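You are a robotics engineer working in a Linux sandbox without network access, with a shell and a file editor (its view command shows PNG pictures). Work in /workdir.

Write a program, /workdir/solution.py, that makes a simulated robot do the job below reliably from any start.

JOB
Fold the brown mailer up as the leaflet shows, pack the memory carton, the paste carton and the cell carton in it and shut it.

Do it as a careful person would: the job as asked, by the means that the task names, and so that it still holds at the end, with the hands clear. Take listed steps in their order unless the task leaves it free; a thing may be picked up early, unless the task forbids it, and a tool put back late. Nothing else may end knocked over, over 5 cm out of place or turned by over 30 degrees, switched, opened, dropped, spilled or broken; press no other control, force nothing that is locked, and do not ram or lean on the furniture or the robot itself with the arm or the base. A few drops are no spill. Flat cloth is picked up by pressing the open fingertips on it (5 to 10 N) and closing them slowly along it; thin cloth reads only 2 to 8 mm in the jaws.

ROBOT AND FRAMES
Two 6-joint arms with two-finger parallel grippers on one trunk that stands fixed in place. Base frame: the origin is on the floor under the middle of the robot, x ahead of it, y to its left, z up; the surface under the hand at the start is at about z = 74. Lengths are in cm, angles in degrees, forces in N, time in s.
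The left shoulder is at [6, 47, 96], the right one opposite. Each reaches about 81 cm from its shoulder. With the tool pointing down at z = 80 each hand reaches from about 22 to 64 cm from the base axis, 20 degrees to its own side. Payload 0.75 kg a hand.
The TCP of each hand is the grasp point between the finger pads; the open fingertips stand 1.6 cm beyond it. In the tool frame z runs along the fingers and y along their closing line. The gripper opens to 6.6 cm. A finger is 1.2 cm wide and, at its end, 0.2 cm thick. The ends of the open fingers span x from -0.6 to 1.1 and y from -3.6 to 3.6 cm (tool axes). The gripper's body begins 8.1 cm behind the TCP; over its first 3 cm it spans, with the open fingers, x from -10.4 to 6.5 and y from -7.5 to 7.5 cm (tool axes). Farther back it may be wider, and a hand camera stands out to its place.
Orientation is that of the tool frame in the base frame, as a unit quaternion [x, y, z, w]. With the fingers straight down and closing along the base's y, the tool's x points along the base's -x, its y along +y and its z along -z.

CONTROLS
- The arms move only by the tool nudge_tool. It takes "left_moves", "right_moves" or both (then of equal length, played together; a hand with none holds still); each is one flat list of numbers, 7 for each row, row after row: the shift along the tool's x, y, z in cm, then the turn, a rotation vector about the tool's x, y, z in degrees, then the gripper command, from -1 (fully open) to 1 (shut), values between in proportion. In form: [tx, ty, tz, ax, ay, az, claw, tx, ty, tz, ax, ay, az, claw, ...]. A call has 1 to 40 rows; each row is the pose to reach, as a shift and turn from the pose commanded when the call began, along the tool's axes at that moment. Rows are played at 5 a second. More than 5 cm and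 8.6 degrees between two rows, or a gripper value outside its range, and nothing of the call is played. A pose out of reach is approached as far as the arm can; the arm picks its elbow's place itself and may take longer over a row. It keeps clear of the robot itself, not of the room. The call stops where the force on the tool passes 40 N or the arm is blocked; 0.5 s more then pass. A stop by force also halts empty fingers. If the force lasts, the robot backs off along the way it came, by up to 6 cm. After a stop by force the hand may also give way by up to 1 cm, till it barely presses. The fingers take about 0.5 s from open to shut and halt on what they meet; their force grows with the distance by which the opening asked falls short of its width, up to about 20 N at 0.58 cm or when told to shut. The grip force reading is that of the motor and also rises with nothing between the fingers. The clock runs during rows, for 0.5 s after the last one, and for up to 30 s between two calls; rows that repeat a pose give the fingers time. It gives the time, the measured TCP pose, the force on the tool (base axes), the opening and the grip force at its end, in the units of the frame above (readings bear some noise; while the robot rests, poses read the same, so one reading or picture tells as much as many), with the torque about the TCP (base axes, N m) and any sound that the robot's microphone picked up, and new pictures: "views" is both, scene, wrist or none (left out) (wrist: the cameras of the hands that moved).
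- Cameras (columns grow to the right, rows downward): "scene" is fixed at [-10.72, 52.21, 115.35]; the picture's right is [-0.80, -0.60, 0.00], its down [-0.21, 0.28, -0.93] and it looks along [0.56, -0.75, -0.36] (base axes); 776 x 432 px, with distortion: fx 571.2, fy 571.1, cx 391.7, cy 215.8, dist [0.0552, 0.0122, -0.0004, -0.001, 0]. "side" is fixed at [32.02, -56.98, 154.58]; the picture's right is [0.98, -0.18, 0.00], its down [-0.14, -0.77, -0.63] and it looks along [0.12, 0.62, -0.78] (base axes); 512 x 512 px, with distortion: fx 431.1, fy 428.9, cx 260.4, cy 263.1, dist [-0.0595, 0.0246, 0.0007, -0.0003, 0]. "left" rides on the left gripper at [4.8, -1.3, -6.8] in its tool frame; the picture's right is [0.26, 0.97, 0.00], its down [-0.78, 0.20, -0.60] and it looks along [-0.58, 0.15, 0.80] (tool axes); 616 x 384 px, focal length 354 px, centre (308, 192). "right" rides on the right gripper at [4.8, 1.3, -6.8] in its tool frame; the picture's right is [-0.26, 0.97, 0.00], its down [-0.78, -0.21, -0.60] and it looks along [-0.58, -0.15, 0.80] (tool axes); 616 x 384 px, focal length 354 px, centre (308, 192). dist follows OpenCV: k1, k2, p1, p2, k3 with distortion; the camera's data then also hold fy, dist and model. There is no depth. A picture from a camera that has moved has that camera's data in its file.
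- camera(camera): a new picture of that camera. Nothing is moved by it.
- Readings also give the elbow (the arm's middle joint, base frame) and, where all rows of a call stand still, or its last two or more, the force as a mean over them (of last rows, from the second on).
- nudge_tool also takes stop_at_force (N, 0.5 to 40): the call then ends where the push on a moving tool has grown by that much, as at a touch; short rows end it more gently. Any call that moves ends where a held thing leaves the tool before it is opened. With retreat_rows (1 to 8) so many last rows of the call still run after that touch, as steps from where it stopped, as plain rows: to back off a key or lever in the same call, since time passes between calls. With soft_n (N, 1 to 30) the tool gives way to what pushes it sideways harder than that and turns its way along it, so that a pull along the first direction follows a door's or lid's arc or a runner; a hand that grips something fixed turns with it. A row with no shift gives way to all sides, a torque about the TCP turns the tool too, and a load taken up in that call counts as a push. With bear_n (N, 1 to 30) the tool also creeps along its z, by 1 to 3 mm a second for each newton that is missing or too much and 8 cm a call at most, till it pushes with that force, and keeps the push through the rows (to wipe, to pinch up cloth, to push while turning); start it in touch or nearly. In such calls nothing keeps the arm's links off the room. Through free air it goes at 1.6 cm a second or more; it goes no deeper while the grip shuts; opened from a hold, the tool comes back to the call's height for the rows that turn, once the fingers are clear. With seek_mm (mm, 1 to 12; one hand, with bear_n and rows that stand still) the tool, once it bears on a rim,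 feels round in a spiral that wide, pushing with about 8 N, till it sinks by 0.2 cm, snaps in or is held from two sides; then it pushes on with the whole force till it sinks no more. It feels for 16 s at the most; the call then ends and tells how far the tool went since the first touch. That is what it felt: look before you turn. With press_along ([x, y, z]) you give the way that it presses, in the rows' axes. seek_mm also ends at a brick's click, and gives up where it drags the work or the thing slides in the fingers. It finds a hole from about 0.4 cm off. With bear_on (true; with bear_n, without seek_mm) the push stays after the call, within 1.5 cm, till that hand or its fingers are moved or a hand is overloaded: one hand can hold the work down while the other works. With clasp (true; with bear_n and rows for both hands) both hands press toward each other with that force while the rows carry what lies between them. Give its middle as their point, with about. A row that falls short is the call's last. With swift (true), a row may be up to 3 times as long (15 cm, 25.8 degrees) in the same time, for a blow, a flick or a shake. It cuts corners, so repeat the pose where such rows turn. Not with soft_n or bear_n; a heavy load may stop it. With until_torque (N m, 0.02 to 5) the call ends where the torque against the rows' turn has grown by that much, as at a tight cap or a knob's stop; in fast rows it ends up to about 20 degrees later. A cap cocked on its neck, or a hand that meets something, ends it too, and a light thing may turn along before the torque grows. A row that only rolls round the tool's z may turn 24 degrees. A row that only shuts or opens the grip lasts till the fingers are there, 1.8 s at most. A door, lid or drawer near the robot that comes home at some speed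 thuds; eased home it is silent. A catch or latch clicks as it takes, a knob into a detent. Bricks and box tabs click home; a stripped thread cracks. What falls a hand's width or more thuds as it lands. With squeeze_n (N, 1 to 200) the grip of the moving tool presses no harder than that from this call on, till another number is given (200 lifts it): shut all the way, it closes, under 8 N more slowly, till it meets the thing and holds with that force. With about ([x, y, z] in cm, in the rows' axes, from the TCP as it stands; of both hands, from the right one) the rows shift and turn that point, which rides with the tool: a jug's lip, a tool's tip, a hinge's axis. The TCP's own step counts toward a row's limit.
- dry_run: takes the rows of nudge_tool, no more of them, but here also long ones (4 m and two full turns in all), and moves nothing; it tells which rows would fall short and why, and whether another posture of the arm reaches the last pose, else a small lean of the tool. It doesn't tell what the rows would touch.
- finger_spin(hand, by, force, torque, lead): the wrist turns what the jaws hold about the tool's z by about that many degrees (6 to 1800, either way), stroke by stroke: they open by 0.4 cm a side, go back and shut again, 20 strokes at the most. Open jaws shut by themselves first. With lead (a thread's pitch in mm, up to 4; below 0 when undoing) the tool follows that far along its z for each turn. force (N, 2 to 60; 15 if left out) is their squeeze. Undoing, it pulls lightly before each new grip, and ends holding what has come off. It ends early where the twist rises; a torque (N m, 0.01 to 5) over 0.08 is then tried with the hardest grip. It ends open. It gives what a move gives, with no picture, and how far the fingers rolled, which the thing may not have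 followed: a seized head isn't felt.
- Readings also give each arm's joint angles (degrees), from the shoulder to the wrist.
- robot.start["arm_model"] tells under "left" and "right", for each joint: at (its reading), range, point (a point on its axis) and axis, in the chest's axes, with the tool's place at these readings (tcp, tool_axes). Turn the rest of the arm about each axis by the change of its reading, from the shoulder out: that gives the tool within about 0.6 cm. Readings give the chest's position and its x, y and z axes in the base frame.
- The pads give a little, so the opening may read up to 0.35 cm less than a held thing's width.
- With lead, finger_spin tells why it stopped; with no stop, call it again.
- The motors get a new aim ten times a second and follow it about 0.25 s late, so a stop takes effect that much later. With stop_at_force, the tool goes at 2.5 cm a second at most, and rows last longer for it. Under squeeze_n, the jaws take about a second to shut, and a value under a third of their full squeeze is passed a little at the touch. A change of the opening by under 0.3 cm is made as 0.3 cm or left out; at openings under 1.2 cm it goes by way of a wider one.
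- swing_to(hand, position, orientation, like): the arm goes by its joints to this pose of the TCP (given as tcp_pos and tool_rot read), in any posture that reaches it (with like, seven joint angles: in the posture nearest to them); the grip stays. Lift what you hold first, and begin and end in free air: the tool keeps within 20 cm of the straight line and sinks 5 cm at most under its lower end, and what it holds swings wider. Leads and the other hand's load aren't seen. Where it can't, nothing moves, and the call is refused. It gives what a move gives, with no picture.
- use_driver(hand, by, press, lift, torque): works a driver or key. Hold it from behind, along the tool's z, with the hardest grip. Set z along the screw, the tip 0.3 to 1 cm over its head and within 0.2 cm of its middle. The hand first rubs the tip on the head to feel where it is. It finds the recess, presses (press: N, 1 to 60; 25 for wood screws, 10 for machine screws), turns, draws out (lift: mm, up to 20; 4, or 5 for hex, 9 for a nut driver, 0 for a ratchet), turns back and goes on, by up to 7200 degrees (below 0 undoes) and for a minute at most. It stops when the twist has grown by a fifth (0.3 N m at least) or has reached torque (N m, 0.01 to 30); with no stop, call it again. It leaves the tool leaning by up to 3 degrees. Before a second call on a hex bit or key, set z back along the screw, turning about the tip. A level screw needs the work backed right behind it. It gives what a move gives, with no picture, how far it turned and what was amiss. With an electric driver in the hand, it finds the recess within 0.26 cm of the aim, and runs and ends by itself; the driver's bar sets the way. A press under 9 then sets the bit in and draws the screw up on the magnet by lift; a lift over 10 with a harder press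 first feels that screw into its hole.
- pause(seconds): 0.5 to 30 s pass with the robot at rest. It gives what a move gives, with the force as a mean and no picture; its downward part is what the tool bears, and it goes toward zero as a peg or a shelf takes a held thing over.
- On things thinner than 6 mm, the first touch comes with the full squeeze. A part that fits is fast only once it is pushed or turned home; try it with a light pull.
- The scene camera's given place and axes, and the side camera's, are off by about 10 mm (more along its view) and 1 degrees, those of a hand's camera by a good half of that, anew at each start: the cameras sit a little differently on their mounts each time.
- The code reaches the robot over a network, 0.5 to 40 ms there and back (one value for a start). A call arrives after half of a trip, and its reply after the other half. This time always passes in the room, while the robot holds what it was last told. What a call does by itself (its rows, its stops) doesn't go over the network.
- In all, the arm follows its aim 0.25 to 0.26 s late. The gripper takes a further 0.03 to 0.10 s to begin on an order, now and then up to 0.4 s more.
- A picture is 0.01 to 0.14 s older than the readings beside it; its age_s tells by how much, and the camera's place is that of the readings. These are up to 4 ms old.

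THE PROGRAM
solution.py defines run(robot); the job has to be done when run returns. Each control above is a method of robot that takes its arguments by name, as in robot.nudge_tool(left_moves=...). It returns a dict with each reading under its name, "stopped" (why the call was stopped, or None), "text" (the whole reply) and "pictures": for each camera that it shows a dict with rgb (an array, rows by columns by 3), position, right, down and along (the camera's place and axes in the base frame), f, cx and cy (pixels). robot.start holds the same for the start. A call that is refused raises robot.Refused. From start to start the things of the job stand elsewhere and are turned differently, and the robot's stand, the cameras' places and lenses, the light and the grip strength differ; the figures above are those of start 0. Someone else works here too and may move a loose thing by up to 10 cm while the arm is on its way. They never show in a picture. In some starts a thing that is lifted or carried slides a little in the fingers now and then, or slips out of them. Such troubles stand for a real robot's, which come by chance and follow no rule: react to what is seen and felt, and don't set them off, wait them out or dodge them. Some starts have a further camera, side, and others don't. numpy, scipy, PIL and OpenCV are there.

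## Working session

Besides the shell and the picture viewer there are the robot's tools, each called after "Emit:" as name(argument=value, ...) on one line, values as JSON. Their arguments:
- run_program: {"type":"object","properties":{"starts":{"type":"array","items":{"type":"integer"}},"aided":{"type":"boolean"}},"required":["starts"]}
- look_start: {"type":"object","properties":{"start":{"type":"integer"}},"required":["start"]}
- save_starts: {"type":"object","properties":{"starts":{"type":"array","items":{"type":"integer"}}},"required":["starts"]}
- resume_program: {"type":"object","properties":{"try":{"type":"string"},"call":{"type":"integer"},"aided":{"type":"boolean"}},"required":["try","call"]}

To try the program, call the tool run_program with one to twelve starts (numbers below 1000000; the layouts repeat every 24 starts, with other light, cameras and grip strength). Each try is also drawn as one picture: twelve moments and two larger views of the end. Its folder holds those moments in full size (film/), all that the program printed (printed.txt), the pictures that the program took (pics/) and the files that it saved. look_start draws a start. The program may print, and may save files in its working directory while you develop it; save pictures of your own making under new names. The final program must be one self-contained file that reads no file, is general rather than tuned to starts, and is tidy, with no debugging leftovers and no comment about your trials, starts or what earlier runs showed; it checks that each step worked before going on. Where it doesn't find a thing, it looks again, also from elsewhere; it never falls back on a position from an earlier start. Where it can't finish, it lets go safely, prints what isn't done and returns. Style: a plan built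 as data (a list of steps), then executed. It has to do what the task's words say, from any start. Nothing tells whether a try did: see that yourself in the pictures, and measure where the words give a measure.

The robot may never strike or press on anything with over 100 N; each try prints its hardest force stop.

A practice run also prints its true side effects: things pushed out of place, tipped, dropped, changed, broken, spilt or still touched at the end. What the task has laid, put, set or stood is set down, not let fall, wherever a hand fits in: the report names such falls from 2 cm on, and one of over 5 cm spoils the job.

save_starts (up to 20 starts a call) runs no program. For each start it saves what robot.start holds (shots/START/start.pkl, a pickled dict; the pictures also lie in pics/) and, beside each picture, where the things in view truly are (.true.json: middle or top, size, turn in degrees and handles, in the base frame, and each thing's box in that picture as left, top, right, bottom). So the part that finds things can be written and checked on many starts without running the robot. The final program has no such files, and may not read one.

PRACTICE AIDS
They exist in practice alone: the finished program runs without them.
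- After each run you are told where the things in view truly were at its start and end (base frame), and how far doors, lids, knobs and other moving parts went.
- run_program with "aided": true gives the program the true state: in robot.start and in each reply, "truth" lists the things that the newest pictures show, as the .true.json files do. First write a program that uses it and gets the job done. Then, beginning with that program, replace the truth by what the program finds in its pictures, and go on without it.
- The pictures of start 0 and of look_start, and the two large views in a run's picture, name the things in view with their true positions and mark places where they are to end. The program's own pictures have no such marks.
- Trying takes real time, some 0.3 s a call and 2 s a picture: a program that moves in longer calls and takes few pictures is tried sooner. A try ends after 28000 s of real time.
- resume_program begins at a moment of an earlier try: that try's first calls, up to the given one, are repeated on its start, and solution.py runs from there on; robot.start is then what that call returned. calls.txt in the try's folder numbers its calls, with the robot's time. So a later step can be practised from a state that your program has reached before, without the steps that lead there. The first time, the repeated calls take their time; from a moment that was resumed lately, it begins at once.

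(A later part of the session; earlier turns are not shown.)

View /tmp/m_side.png

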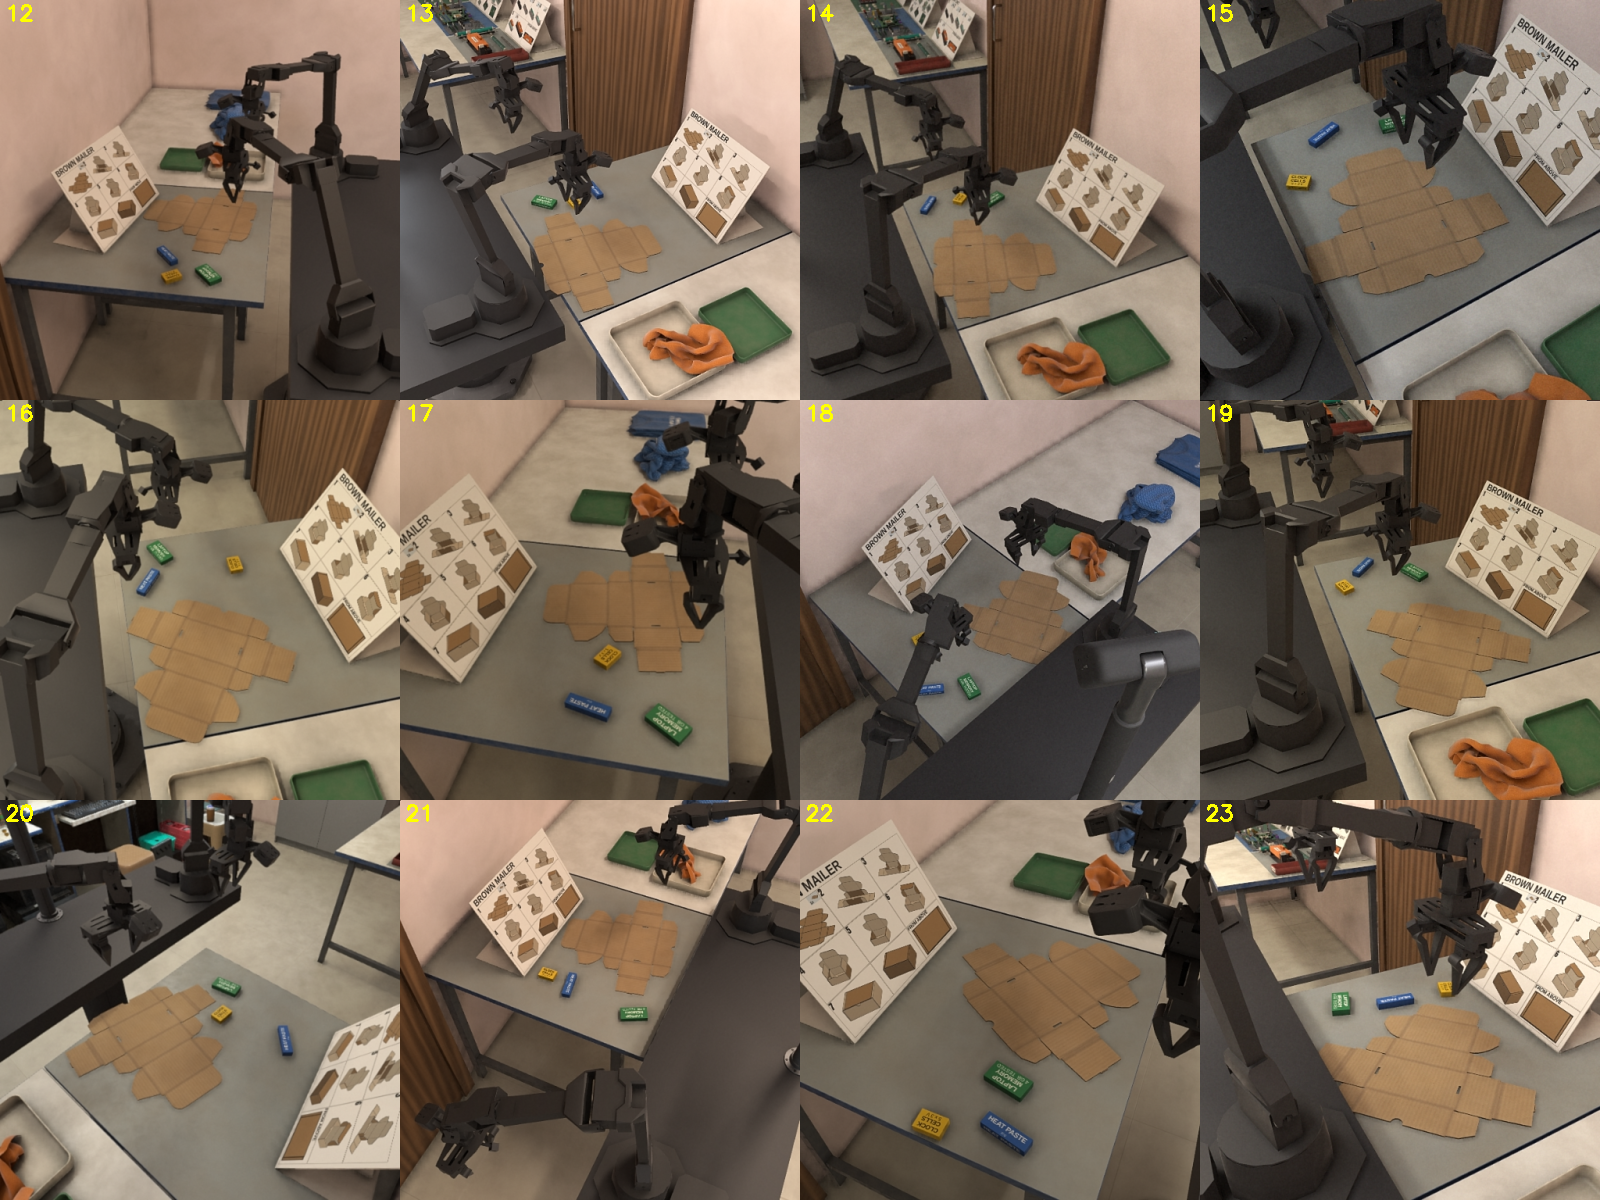

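View /tmp/s6.png

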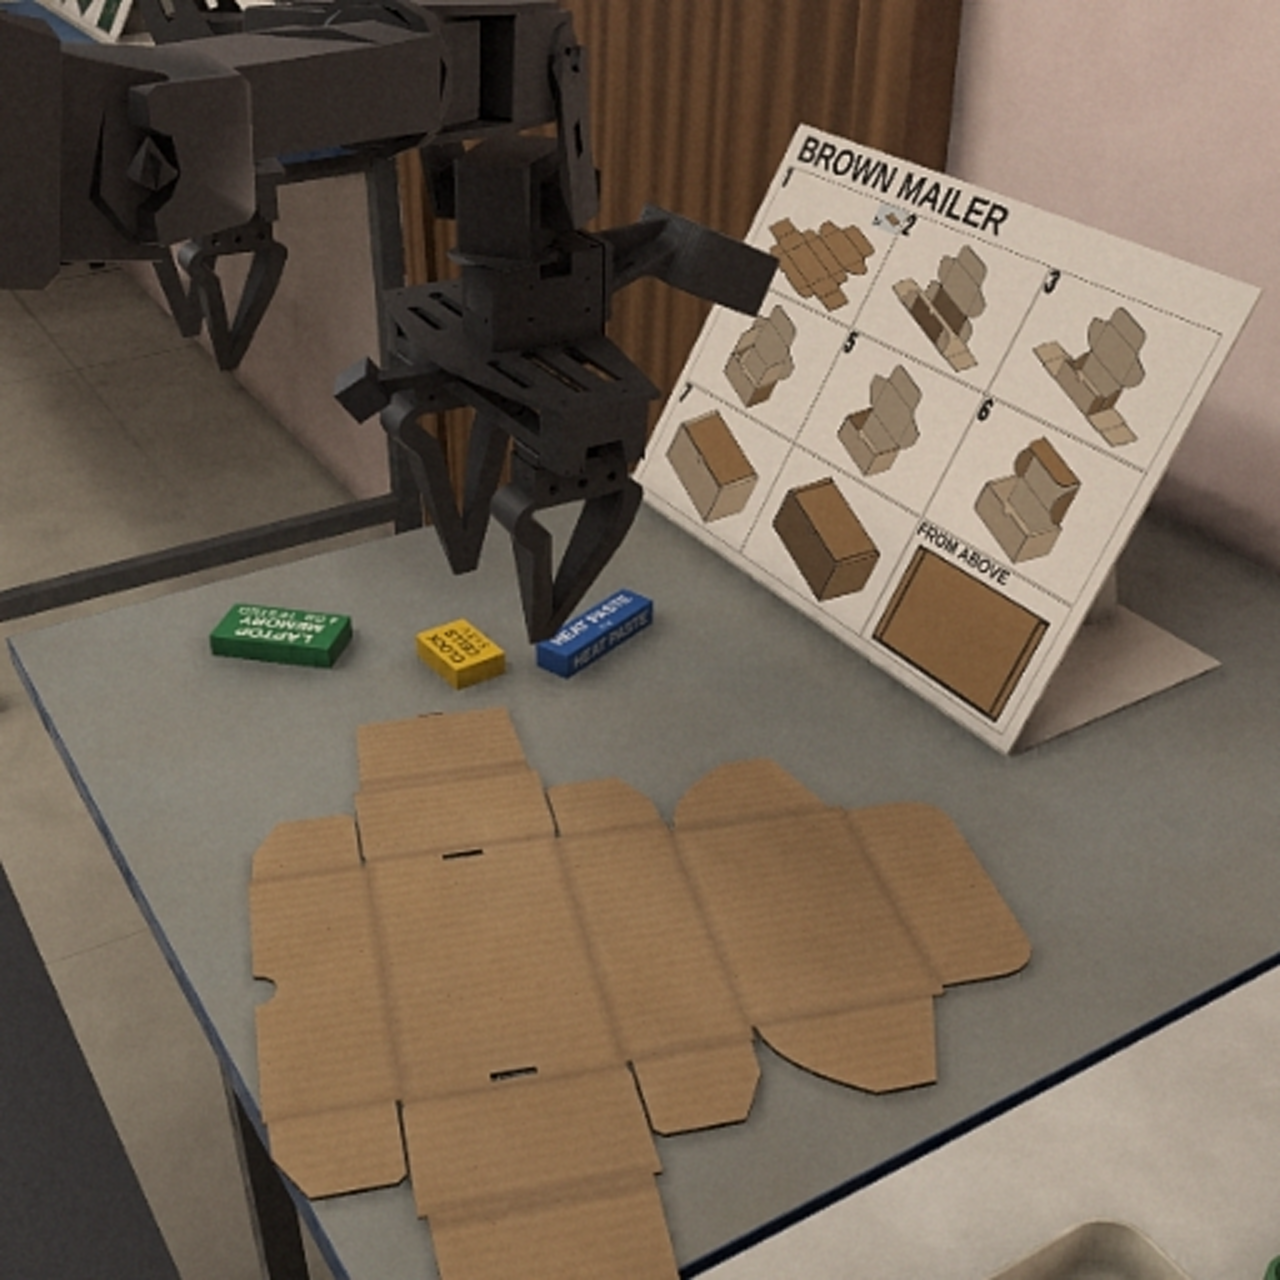

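```bash
mkdir -p /workdir/dev; cd /workdir; cat > dev/lib0.py <<'E'
import numpy as np, cv2, pickle, time
from scipy.spatial.transform import Rotation as Rot, Slerp
def U(v):
    v=np.asarray(v,float); return v/np.linalg.norm(v)
def frame(z,y):
    z=U(z); y=np.asarray(y,float); y=U(y-z*(y@z)); return np.column_stack([np.cross(y,z),y,z])
class Bot:
    def __init__(s,robot):
        s.r=robot; s.last=robot.start
        s.cmd={h:s.meas(h) for h in('left','right')}
        s.claw={h:-1.0 for h in('left','right')}
    def meas(s,h):
        return np.array(s.last[h+'_tcp_pos'],float),Rot.from_quat(s.last[h+'_tool_rot']).as_matrix()
    def rows(s,h,poses):
        p0,R0=s.cmd[h]; out=[]
        for p,R,c in poses:
            out+=list(R0.T@(p-p0))+list(Rot.from_matrix(R0.T@R).as_rotvec(degrees=True))+[c]
        return [float(x) for x in out]
    def go(s,views=None,step=3.0,hold=0,**t):
        n=1
        for h,(p,R,c) in t.items():
            p0,R0=s.cmd[h]
            n=max(n,int(np.ceil(np.linalg.norm(p-p0)/step)),int(np.ceil(np.degrees(Rot.from_matrix(R0.T@R).magnitude())/8)))
        kw={}
        for h,(p,R,c) in t.items():
            p=np.array(p,float)
            p0,R0=s.cmd[h]; w=Rot.from_matrix(R0.T@R).as_rotvec()
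            ps=[(p0+(p-p0)*i/n,R0@Rot.from_rotvec(w*i/n).as_matrix(),c) for i in range(1,n+1)]
            ps+=[ps[-1]]*hold
            kw[h+'_moves']=s.rows(h,ps)
        if views: kw['views']=views
        s.last=s.r.nudge_tool(**kw)
        for h,(p,R,c) in t.items():
            s.cmd[h]=(np.array(p,float),R); s.claw[h]=c
            pm,Rm=s.meas(h)
            print(h,'cmd',np.round(p,2),'err',np.round(pm-p,2),np.round(Rot.from_matrix(Rm@R.T).as_rotvec(degrees=True),1),'F',s.last[h+'_wrist_force'],'q',s.last[h+'_joint angles'],s.last['stopped'])
        return s.last
E
cat dev/lib0.py > solution.py; cat >> solution.py <<'E'
def run(robot):
    b=Bot(robot)
    A=np.array
    D=frame([0,0,-1],[0,1,0])
    print(dir(robot))
    r=b.go(left=(A([35,30,105.]),D,-1),right=(A([45,-16,100.]),frame([0.3,0,-1],[0,1,0]),-1),views='both')
    print(r['text']); print(r.keys())
    r=b.go(right=(A([52,-16,98.]),frame([0.4,0.1,-1],[0.2,1,0]),-1),views='wrist')
    r=b.go(right=(A([56,-12,98.]),frame([0.3,0.1,-1],[0.2,1,0]),-1),views='wrist')
    r=b.go(right=(A([56,-22,94.]),frame([0.3,0.1,-1],[0.2,1,0]),-1),views='wrist')
    r=b.go(right=(A([35,-16,105.]),frame([-0.5,0,-1],[0,1,0]),-1),views='both')
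    r=b.go(right=(A([35,-16,105.]),frame([-0.5,0,-1],[0,1,0]),1),views='both')
    r=b.go(right=(A([35,-16,95.]),frame([-0.5,0,-1],[0,1,0]),-1),views='both')
    print(r['text'])
    print(r['truth'])
E
```

```text
(no output)
```

Emit:
run_program(starts=[6], aided=true)

```text
start 6: the program ran to its end; ended at 10 s after 7 calls; force stops 0; side effects: none; picture: runs/003_start6/film.png
truly, at the start (base frame, cm): brown mailer middle [37.9, -13.3, 74.1], turned -108.0 degrees; memory carton middle [40.0, 20.3, 74.8], turned 137.0 degrees; brown mailer inside top [38.3, -13.5, 74.3], turned -108.0 degrees; paste carton middle [57.8, 10.0, 74.9], turned 21.0 degrees; cell carton middle [49.0, 12.3, 74.8], turned 95.0 degrees; brown mailer back wall middle [45.9, -15.9, 74.1], turned to -0.0 degrees (shut 90.0, open 0.0); brown mailer right outer wall middle [34.2, -24.8, 74.1], turned to -0.0 degrees (shut 90.0, open 0.0); brown mailer right back ear middle [42.4, -26.1, 74.1], turned to 0.0 degrees (shut 90.0, open 0.0); brown mailer front wall middle [30.1, -10.8, 74.1], turned to 0.0 degrees (shut 90.0, open 0.0); brown mailer right wall top middle [33.2, -28.1, 74.1], turned to 0.0 degrees (shut 90.0, open 0.0); brown mailer right front ear middle [26.9, -21.1, 74.1], turned to -0.0 degrees (shut 90.0, open 0.0); brown mailer left inner wall middle [43.7, 4.6, 74.1], turned to -0.0 degrees (shut 90.0, open 0.0); brown mailer right inner wall middle [32.1, -31.3, 74.1], turned to 0.0 degrees (shut 90.0, open 0.0); brown mailer lid middle [53.6, -18.4, 74.1], turned to -0.0 degrees (shut 90.0, open 0.0); brown mailer left outer wall middle [41.6, -1.9, 74.1], turned to -0.0 degrees (shut 90.0, open 0.0); brown mailer left back ear middle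 [49.0, -5.6, 74.1], turned to 0.0 degrees (shut 90.0, open 0.0)
truly, at the end (base frame, cm): brown mailer middle [37.9, -13.3, 74.1], turned -108.0 degrees; memory carton middle [40.0, 20.3, 74.8], turned 137.0 degrees; brown mailer inside top [38.3, -13.5, 74.3], turned -108.0 degrees; paste carton middle [57.8, 10.0, 74.9], turned 21.0 degrees; cell carton middle [49.0, 12.3, 74.8], turned 95.0 degrees; brown mailer front wall middle [30.1, -10.8, 74.1], turned to 0.0 degrees (shut 90.0, open 0.0); brown mailer right outer wall middle [34.2, -24.8, 74.1], turned to -0.0 degrees (shut 90.0, open 0.0); brown mailer right front ear middle [26.9, -21.1, 74.1], turned to -0.0 degrees (shut 90.0, open 0.0); brown mailer back wall middle [45.9, -15.9, 74.1], turned to -0.0 degrees (shut 90.0, open 0.0); brown mailer right wall top middle [33.2, -28.1, 74.1], turned to 0.0 degrees (shut 90.0, open 0.0); brown mailer right back ear middle [42.4, -26.1, 74.1], turned to 0.0 degrees (shut 90.0, open 0.0); brown mailer right inner wall middle [32.1, -31.3, 74.1], turned to 0.0 degrees (shut 90.0, open 0.0); brown mailer left outer wall middle [41.6, -1.9, 74.1], turned to -0.0 degrees (shut 90.0, open 0.0); brown mailer left front ear middle [33.5, -0.6, 74.1], turned to -0.0 degrees (shut 90.0, open 0.0); brown mailer left back ear middle [49.0, -5.6, 74.1], turned to 0.0 degrees (shut 90.0, open 0.0); brown mailer lid middle [53.6, -18.4, 74.1], turned to -0.0 degrees (shut 90.0, open 0.0)
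truly, parts that move: brown mailer back wall turns from 90 (shut) to 0 (open) degrees: -0 at the start, -0 to -0 on the way, -0 at the end; brown mailer right outer wall turns from 90 (shut) to 0 (open) degrees: -0 at the start, -0 to -0 on the way, -0 at the end; brown mailer right back ear turns from 90 (shut) to 0 (open) degrees: 0 at the start, 0 to 0 on the way, 0 at the end; brown mailer front wall turns from 90 (shut) to 0 (open) degrees: 0 at the start, 0 to 0 on the way, 0 at the end; brown mailer right wall top turns from 90 (shut) to 0 (open) degrees: 0 at the start, 0 to 0 on the way, 0 at the end; brown mailer right front ear turns from 90 (shut) to 0 (open) degrees: -0 at the start, -0 to -0 on the way, -0 at the end; brown mailer left inner wall turns from 90 (shut) to 0 (open) degrees: -0 at the start, -0 to -0 on the way, -0 at the end; brown mailer right inner wall turns from 90 (shut) to 0 (open) degrees: 0 at the start, 0 to 0 on the way, 0 at the end
size': [13.2, 7.6], 'yaw': -108.0}, {'name': 'paste carton', 'centre': [57.8, 10.0, 74.9], 'size': [9.0, 2.6, 1.8], 'yaw': 21.0, 'tilt': 0, 'foot_top_z': [74.0, 75.8]}, {'name': 'cell carton', 'centre': [49.0, 12.3, 74.8], 'size': [5.2, 3.6, 1.6], 'yaw': 95.0, 'tilt': 0, 'foot_top_z': [74.0, 75.6]}, {'name': 'brown mailer front wall', 'centre': [30.1, -10.8, 74.1], 'moves': 'turns', 'axis': [0.31, 0.95, 0.0], 'pivot': [33.0, -11.8, 74.1], 'now': 0.0, 'shut_open': [90.0, 0.0]}, {'name': 'brown mailer right outer wall', 'centre': [34.2, -24.8, 74.1], 'moves': 'turns', 'axis': [-0.95, 0.31, 0.0], 'pivot': [35.2, -21.7, 74.1], 'now': -0.0, 'shut_open': [90.0, 0.0]}, {'name': 'brown mailer right front ear', 'centre': [26.9, -21.1, 74.1], 'handles': [[26.7, -22.8, 74.1]], 'moves': 'turns', 'axis': [-0.95, 0.31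, 0.0], 'pivot': [27.4, -18.8, 74.1], 'now': -0.0, 'shut_open': [90.0, 0.0]}, {'name': 'brown mailer back wall', 'centre': [45.9, -15.9, 74.1], 'moves': 'turns', 'axis': [-0.31, -0.95, 0.0], 'pivot': [42.8, -14.9, 74.1], 'now': -0.0, 'shut_open': [90.0, 0.0]}, {'name': 'brown mailer right wall top', 'centre': [33.2, -28.1, 74.1], 'moves': 'turns', 'axis': [-0.95, 0.31, 0.0], 'pivot': [33.3, -27.7, 74.1], 'now': 0.0, 'shut_open': [90.0, 0.0]}, {'name': 'brown mailer right back ear', 'centre': [42.4, -26.1, 74.1], 'handles': [[41.5, -27.6, 74.1]], 'moves': 'turns', 'axis': [-0.95, 0.31, 0.0], 'pivot': [43.3, -24.0, 74.1], 'now': 0.0, 'shut_open': [90.0, 0.0]}, {'name': 'brown mailer right inner wall', 'centre': [32.1, -31.3, 74.1], 'handles': [[31.4, -33.5, 74.1]], 'moves': 'turns', 'axis': [-0.95, 0.31, 0.0], 'pivot': [33.1, -28.4, 74.1], 'now': 0.0, 'shut_open': [90.0, 0.0]}, {'name': 'brown mailer left outer wall', 'centre': [41.6, -1.9, 74.1], 'moves': 'turns', 'axis': [0.95, -0.31, 0.0], 'pivot': [40.7, -4.9, 74.1], 'now': -0.0, 'shut_open': [90.0, 0.0]}, {'name': 'brown mailer left front ear', 'centre': [33.5, -0.6, 74.1], 'handles': [[34.4, 0.9, 74.1]], 'moves': 'turns', 'axis': [0.95, -0.31, 0.0], 'pivot': [32.6, -2.7, 74.1], 'now': -0.0, 'shut_open': [90.0, 0.0]}, {'name': 'brown mailer left back ear', 'centre': [49.0, -5.6, 74.1], 'handles': [[49.2, -3.9, 74.1]], 'moves': 'turns', 'axis': [0.95, -0.31, 0.0], 'pivot': [48.5, -7.8, 74.1], 'now': 0.0, 'shut_open': [90.0, 0.0]}, {'name': 'brown mailer lid', 'centre': [53.6, -18.4, 74.1], 'moves': 'turns', 'axis': [-0.31, -0.95, 0.0], 'pivot': [48.8, -16.9, 74.1], 'now': -0.0, 'shut_open': [90.0, 0.0]}]
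```

```bash
cd /workdir; ls -R runs/003_start6 | head -80; cat runs/003_start6/calls.txt; cut -c1-600 runs/003_start6/printed.txt
```

```text
runs/003_start6:
calls.txt
film
film.png
pics
printed.txt
solution.py

runs/003_start6/film:
00_0s.png
01_0s.png
02_2s.png
03_2s.png
04_8s.png
05_8s.png
06_9s.png
07_9s.png
08_10s.png
09_10s.png
10_10s.png
11_10s.png

runs/003_start6/pics:
000_left.json
000_left.png
000_right.json
000_right.png
000_scene.json
000_scene.png
000_side.json
000_side.png
001_left.json
001_left.png
001_right.json
001_right.png
001_scene.json
001_scene.png
002_right.json
002_right.png
003_right.json
003_right.png
004_right.json
004_right.png
005_right.json
005_right.png
005_scene.json
005_scene.png
006_right.json
006_right.png
006_scene.json
006_scene.png
007_right.json
007_right.png
007_scene.json
007_scene.png
1 1.7 s nudge_tool
2 2.9 s nudge_tool
3 3.9 s nudge_tool
4 5.2 s nudge_tool
5 7.6 s nudge_tool
6 8.8 s nudge_tool
7 10.1 s nudge_tool
['Refused', '__class__', '__delattr__', '__dict__', '__dir__', '__doc__', '__eq__', '__firstlineno__', '__format__', '__ge__', '__getattr__', '__getattribute__', '__getstate__', '__gt__', '__hash__', '__init__', '__init_subclass__', '__le__', '__lt__', '__module__', '__ne__', '__new__', '__reduce__', '__reduce_ex__', '__repr__', '__setattr__', '__sizeof__', '__static_attributes__', '__str__', '__subclasshook__', '__weakref__', '_answer', '_n', 'start']
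left cmd [ 35.  30. 105.] err [ 0.28 -0.19 -0.08] [-0.2  0.   0.1] F [8.9, -5.6, 2.4] q [30.3, -3.8, 0.0, 96.5, 0.2, 87.2, 30.3] None
right cmd [ 45. -16. 100.] err [-0.34 -0.13  0.15] [-0.1  0.6  0.2] F [-8.2, -8.0, -2.5] q [43.0, 19.1, 0.0, 76.8, -11.4, 72.6, 44.9] None
time_s: 1.7
left_tcp_pos: [35.28, 29.81, 104.92]
left_tool_rot: [-0.001, 1.0, -0.002, 0.0]
left_wrist_force: [8.9, -5.6, 2.4]
left_wrist_torque: [-0.17, -0.26, 0.01]
left_grip_width: 6.59
left_gripper_force: 0.1
left_joint angles: [30.3, -3.8, 0.0, 96.5, 0.2, 87.2, 30.3]
left_elbow: [9.41, 45.0, 126.3]
right_tcp_pos: [44.66, -16.13, 100.15]
right_tool_rot: [-0.002, 0.99, -0.001, 0.14]
right_wrist_force: [-8.2, -8.0, -2.5]
right_wrist_torque: [-0.13, 0.28, -0.04]
right_grip_width: 6.59
right_gripper_force: 0.1
right_joint angles: [43.0, 19.1, 0.0, 76.8, -11.4, 72.6, 44.9]
right_elbow: [17.32, -36.51, 122.39]
left joints allow a turn about the tool's z of: [200.0, -140.0]
right joints allow a turn about the tool's z of: [130.0, -220.0]
chest position: [0.0, -0.0, 96.02]
chest axes: [[1.0, 0.0, 0.0], [0.0, 1.0, 0.0], [0.0, 0.0, 1.0]]
dict_keys(['stopped', 'text', 'time_s', 'left_tcp_pos', 'left_tool_rot', 'left_wrist_force', 'left_wrist_torque', 'left_grip_width', 'left_gripper_force', 'left_joint angles', 'left_elbow', 'right_tcp_pos', 'right_tool_rot', 'right_wrist_force', 'right_wrist_torque', 'right_grip_width', 'right_gripper_force', 'right_joint angles', 'right_elbow', "left joints allow a turn about the tool's z of", "right joints allow a turn about the tool's z of", 'chest position', 'chest axes', 'truth', 'pictures'])
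right cmd [ 52. -16.  98.] err [-0.24 -0.13  0.2 ] [-0.3  0.3 -0.2] F [-10.3, -7.9, -0.8] q [37.1, 25.9, 0.0, 71.2, -9.7, 62.9, 49.7] None
right cmd [ 56. -12.  98.] err [-0.17  0.2   0.23] [0.1 0.1 0.2] F [-14.6, -11.0, -4.4] q [37.0, 45.8, 0.0, 35.3, -5.3, 82.3, 46.9] None
right cmd [ 56. -22.  94.] err [ 0.02 -0.04 -1.38] [-0.4  1.4 -0.3] F [16.3, 7.7, -0.4] q [27.4, 32.4, 0.0, 69.7, -2.8, 62.1, 38.7] None
right cmd [ 35. -16. 105.] err [ 0.18  0.04 -1.03] [-1.   0.6 -0.1] F [1.4, 2.5, -4.6] q [39.2, 28.6, 0.0, 57.2, 18.0, 115.4, 44.3] None
right cmd [ 35. -16. 105.] err [ 0.11  0.05 -0.77] [-0.7  0.6 -0.2] F [-0.6, 0.0, -5.6] q [39.2, 28.4, 0.0, 56.9, 18.2, 115.6, 44.4] None
right cmd [ 35. -16.  95.] err [0.19 0.06 0.61] [ 0.3 -0.6 -0.2] F [0.9, 0.7, 4.1] q [39.2, 28.5, 0.0, 72.9, 16.6, 98.7, 38.8] None
time_s: 10.1
left_tcp_pos: [35.14, 29.93, 104.93]
left_tool_rot: [0.0, 1.0, -0.001, -0.002]
left_wrist_force: [5.4, -3.3, 0.0]
left_wrist_torque: [-0.11, -0.18, 0.0]
left_grip_width: 6.59
left_gripper_force: 0.1
left_joint angles: [30.2, -4.0, 0.0, 96.8, 0.2, 87.4, 30.2]
left_elbow: [9.3, 45.1, 126.3]
right_tcp_pos: [35.19, -15.94, 95.61]
right_tool_rot: [0.001, 0.974, 0.003, -0.225]
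right_wrist_force: [0.9, 0.7, 4.1]
right_wrist_torque: [-0.11, 0.26, 0.08]
right_grip_width: 6.59
right_gripper_force: 0.1
right_joint angles: [39.2, 28.5, 0.0, 72.9, 16.6, 98.7, 38.8]
right_elbow: [21.19, -34.62, 119.47]
right joints allow a turn about the tool's z of: [130.0, -210.0]
chest position: [0.0, -0.0, 96.02]
chest axes: [[1.0, 0.0, 0.0], [0.0, 1.0, 0.0], [0.0, 0.0, 1.0]]
[{'name': 'brown mailer', 'centre': [37.9, -13.3, 74.1], 'size': [17.6, 10.3, 0.3], 'yaw': -108.0, 'tilt': 0, 'foot_top_z': [74.0, 74.3]}, {'name': 'memory carton', 'centre': [40.0, 20.3, 74.8], 'size': [8.2, 4.2, 1.6], 'yaw': 137.0, 'tilt': 0, 'foot_top_z': [74.0, 75.6]}, {'name': 'brown mailer inside', 'top': [38.3, -13.5, 74.3], 'size': [13.2, 7.6], 'yaw': -108.0}, {'name': 'paste carton', 'centre': [57.8, 10.0, 74.9], 'size': [9.0, 2.6, 1.8], 'yaw': 21.0, 'tilt': 0, 'foot_top_z': [74.0, 75.8]}, {'name': 'cell carton', 'centre': [49.0, 12.3, 74.8], 'size': [5.2, 3.6, 1.6], 'yaw': 95.0, 'til
```

```bash
cd /workdir; cat > dev/mont.py <<'E'
import sys,cv2,numpy as np,os
def mont(files,out,n=2,scale=1.0,rot=False):
    ims=[]
    for f in files:
        im=cv2.imread(f)
        if rot and ('left' in os.path.basename(f) or 'right' in os.path.basename(f)): im=im[::-1,::-1].copy()
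        im=cv2.resize(im,None,fx=scale,fy=scale,interpolation=cv2.INTER_CUBIC if scale>1 else cv2.INTER_AREA)
        cv2.putText(im,os.path.basename(f)[:-4],(5,16),0,0.5,(0,255,255),1)
        ims.append(im)
    H=max(i.shape[0] for i in ims);W=max(i.shape[1] for i in ims)
    ims=[cv2.copyMakeBorder(i,0,H-i.shape[0],0,W-i.shape[1],0) for i in ims]
    while len(ims)%n: ims.append(np.zeros_like(ims[0]))
    cv2.imwrite(out,np.vstack([np.hstack(ims[i:i+n]) for i in range(0,len(ims),n)]))
if __name__=='__main__':
    mont(sys.argv[3:],'/tmp/m.png',int(sys.argv[1]),float(sys.argv[2]),True)
E
P=runs/003_start6/pics; python3 dev/mont.py 2 1.4 $P/002_right.png $P/003_right.png $P/004_right.png $P/005_right.png $P/006_right.png $P/007_right.png
```

```text
(no output)
```

View /tmp/m.png

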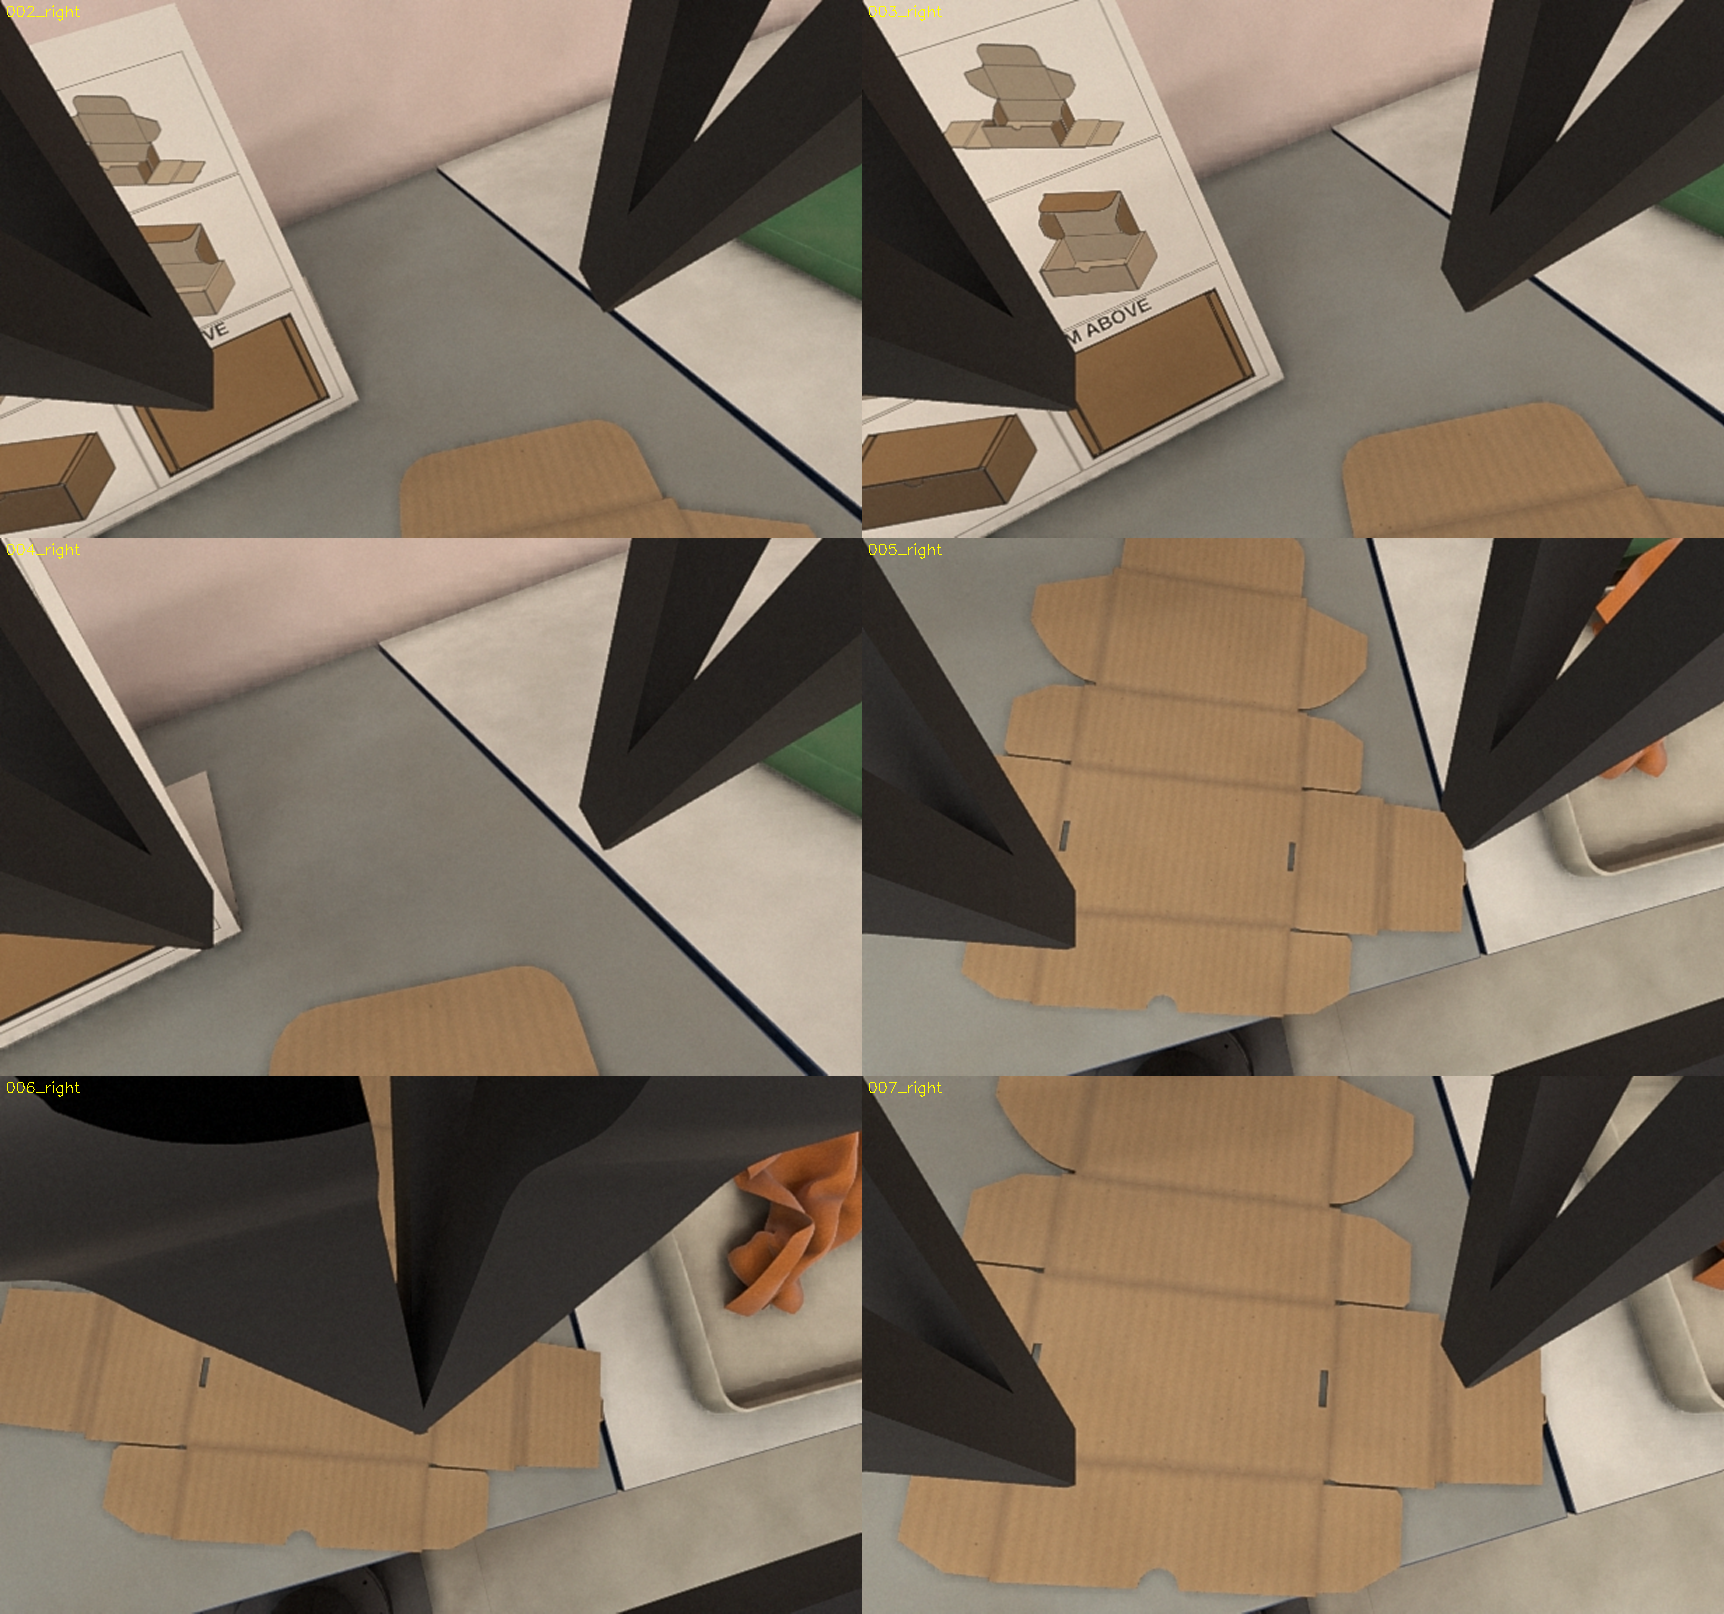

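```bash
cd /workdir; cat dev/lib0.py > solution.py; cat >> solution.py <<'E'
def run(robot):
    b=Bot(robot)
    A=np.array
    D=frame([0,0,-1],[0,1,0])
    r=b.go(left=(A([35,35,105.]),D,-1),right=(A([45,-8,105.]),frame([0.3,0.1,-1],[0,1,0]),-1))
    for p in ([52,-6,100],[54,0,100],[56,6,100],[52,6,95],[50,0,94],[50,-6,94]):
        r=b.go(right=(A(p,float),frame([0.3,0.1,-1],[0.25,1,0]),-1),views='wrist')
E
```

```text
(no output)
```

Emit:
run_program(starts=[6])

```text
start 6: the program ran to its end; ended at 8 s after 7 calls; force stops 0; side effects: none; picture: runs/004_start6/film.png
truly, at the start (base frame, cm): brown mailer middle [37.9, -13.3, 74.1], turned -108.0 degrees; memory carton middle [40.0, 20.3, 74.8], turned 137.0 degrees; brown mailer inside top [38.3, -13.5, 74.3], turned -108.0 degrees; paste carton middle [57.8, 10.0, 74.9], turned 21.0 degrees; cell carton middle [49.0, 12.3, 74.8], turned 95.0 degrees; brown mailer back wall middle [45.9, -15.9, 74.1], turned to -0.0 degrees (shut 90.0, open 0.0); brown mailer right outer wall middle [34.2, -24.8, 74.1], turned to -0.0 degrees (shut 90.0, open 0.0); brown mailer right back ear middle [42.4, -26.1, 74.1], turned to 0.0 degrees (shut 90.0, open 0.0); brown mailer front wall middle [30.1, -10.8, 74.1], turned to 0.0 degrees (shut 90.0, open 0.0); brown mailer right wall top middle [33.2, -28.1, 74.1], turned to 0.0 degrees (shut 90.0, open 0.0); brown mailer right front ear middle [26.9, -21.1, 74.1], turned to -0.0 degrees (shut 90.0, open 0.0); brown mailer left inner wall middle [43.7, 4.6, 74.1], turned to -0.0 degrees (shut 90.0, open 0.0); brown mailer right inner wall middle [32.1, -31.3, 74.1], turned to 0.0 degrees (shut 90.0, open 0.0); brown mailer lid middle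 [53.6, -18.4, 74.1], turned to -0.0 degrees (shut 90.0, open 0.0); brown mailer left outer wall middle [41.6, -1.9, 74.1], turned to -0.0 degrees (shut 90.0, open 0.0); brown mailer left back ear middle [49.0, -5.6, 74.1], turned to 0.0 degrees (shut 90.0, open 0.0)
truly, at the end (base frame, cm): brown mailer middle [37.9, -13.3, 74.1], turned -108.0 degrees; memory carton middle [40.0, 20.3, 74.8], turned 137.0 degrees; brown mailer inside top [38.3, -13.5, 74.3], turned -108.0 degrees; paste carton middle [57.8, 10.0, 74.9], turned 21.0 degrees; cell carton middle [49.0, 12.3, 74.8], turned 95.0 degrees; brown mailer back wall middle [45.9, -15.9, 74.1], turned to -0.0 degrees (shut 90.0, open 0.0); brown mailer lid middle [53.6, -18.4, 74.1], turned to -0.0 degrees (shut 90.0, open 0.0); brown mailer right back ear middle [42.4, -26.1, 74.1], turned to 0.0 degrees (shut 90.0, open 0.0); brown mailer right lid wing middle [50.5, -27.9, 74.1], turned to 0.0 degrees (shut 90.0, open 0.0); brown mailer left back ear middle [49.0, -5.6, 74.1], turned to 0.0 degrees (shut 90.0, open 0.0); brown mailer right outer wall middle [34.2, -24.8, 74.1], turned to -0.0 degrees (shut 90.0, open 0.0); brown mailer left lid wing middle [56.7, -8.9, 74.1], turned to 0.0 degrees (shut 90.0, open 0.0); brown mailer tuck flap middle [61.0, -20.8, 74.1], turned to -0.0 degrees (shut 90.0, open 0.0); brown mailer right wall top middle [33.2, -28.1, 74.1], turned to 0.0 degrees (shut 90.0, open 0.0); brown mailer left outer wall middle [41.6, -1.9, 74.1], turned to -0.0 degrees (shut 90.0, open 0.0); brown mailer front wall middle [30.1, -10.8, 74.1], turned to 0.0 degrees (shut 90.0, open 0.0)
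truly, parts that move: brown mailer back wall turns from 90 (shut) to 0 (open) degrees: -0 at the start, -0 to -0 on the way, -0 at the end; brown mailer right outer wall turns from 90 (shut) to 0 (open) degrees: -0 at the start, -0 to -0 on the way, -0 at the end; brown mailer right back ear turns from 90 (shut) to 0 (open) degrees: 0 at the start, 0 to 0 on the way, 0 at the end; brown mailer front wall turns from 90 (shut) to 0 (open) degrees: 0 at the start, 0 to 0 on the way, 0 at the end; brown mailer right wall top turns from 90 (shut) to 0 (open) degrees: 0 at the start, 0 to 0 on the way, 0 at the end; brown mailer right front ear turns from 90 (shut) to 0 (open) degrees: -0 at the start, -0 to -0 on the way, -0 at the end; brown mailer left inner wall turns from 90 (shut) to 0 (open) degrees: -0 at the start, -0 to -0 on the way, -0 at the end; brown mailer right inner wall turns from 90 (shut) to 0 (open) degrees: 0 at the start, 0 to 0 on the way, 0 at the end
left cmd [ 35.  35. 105.] err [ 0.39 -0.1  -0.08] [-0.2  0.  -0.1] F [9.6, -4.4, 2.2] q [22.3, -7.9, 0.0, 101.0, 0.1, 86.8, 22.1] None
right cmd [ 45.  -8. 105.] err [ 0.03 -0.08  0.02] [-0.1  0.4  0. ] F [-10.4, -12.7, -6.9] q [48.0, 30.5, 0.0, 49.3, -8.5, 85.2, 46.8] None
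right cmd [ 52.  -6. 100.] err [-0.48 -0.08  0.32] [-0.6 -0.1  0.9] F [-4.7, -2.9, 0.0] q [44.5, 54.8, 0.0, 13.7, -7.8, 95.9, 54.4] None
right cmd [ 54.   0. 100.] err [-2.39 -5.96  0.05] [-0.6 -0.1  0.8] F [0.1, 0.5, -0.7] q [44.5, 56.2, 0.0, 11.6, -7.8, 96.7, 54.4] None
right cmd [ 56.   6. 100.] err [ -4.36 -11.87  -0.36] [-0.7  0.3  0.8] F [0.8, 0.4, -1.9] q [44.5, 56.7, 0.0, 11.4, -7.6, 96.6, 54.5] None
right cmd [52.  6. 95.] err [ -4.41 -11.94  -1.14] [-1.1  0.8  0.7] F [14.3, 14.3, 1.4] q [47.5, 39.3, 0.0, 55.4, -8.7, 71.2, 61.1] None
right cmd [50.  0. 94.] err [ -4.37 -12.02  -0.82] [-0.9  0.5  0.6] F [11.4, 11.4, 0.0] q [44.3, 26.5, 0.0, 78.9, -8.8, 59.9, 59.8] None
right cmd [50. -6. 94.] err [ -4.1  -12.05  -0.58] [-0.5  0.5  0.6] F [10.4, 7.6, 0.0] q [38.4, 19.1, 0.0, 90.1, -7.2, 55.1, 53.8] None
```

```bash
cd /workdir; P=runs/004_start6/pics; python3 dev/mont.py 2 1.4 $P/002_right.png $P/004_right.png $P/005_right.png $P/006_right.png; python3 - <<'E'
import pickle,cv2,numpy as np
# rectified leaflet from the best side views
for s in (15,19,22,23,6,13):
    d=pickle.load(open(f'/workdir/shots/{s}/start.pkl','rb'))
    print(s,d['pictures']['side']['position'],d['pictures']['scene']['position'])
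E
```

```text
15 [ 16.12 -79.05 149.54] [  9.    91.59 124.16]
19 [   6.24 -109.63  163.94] [  43.28 -102.81  107.28]
22 [ 32.44  41.93 142.68] [ 33.78 -87.73 123.22]
23 [  3.78 -84.8  130.17] [ 22.79  57.56 103.81]
6 [ 12.65 -69.17 130.75] [ 30.33  78.5  109.1 ]
13 [ -12.09 -135.93  186.9 ] [ 15.1  -92.93 124.72][ WARN:0@0.066] global loadsave.cpp:275 findDecoder imread_('runs/004_start6/pics/006_right.png'): can't open/read file: check file path/integrity
Traceback (most recent call last):
  File "/workdir/dev/mont.py", line 15, in <module>
    mont(sys.argv[3:],'/tmp/m.png',int(sys.argv[1]),float(sys.argv[2]),True)
    ~~~~^^^^^^^^^^^^^^^^^^^^^^^^^^^^^^^^^^^^^^^^^^^^^^^^^^^^^^^^^^^^^^^^^^^^
  File "/workdir/dev/mont.py", line 6, in mont
    if rot and ('left' in os.path.basename(f) or 'right' in os.path.basename(f)): im=im[::-1,::-1].copy()
                                                                                     ~~^^^^^^^^^^^
TypeError: 'NoneType' object is not subscriptable
```

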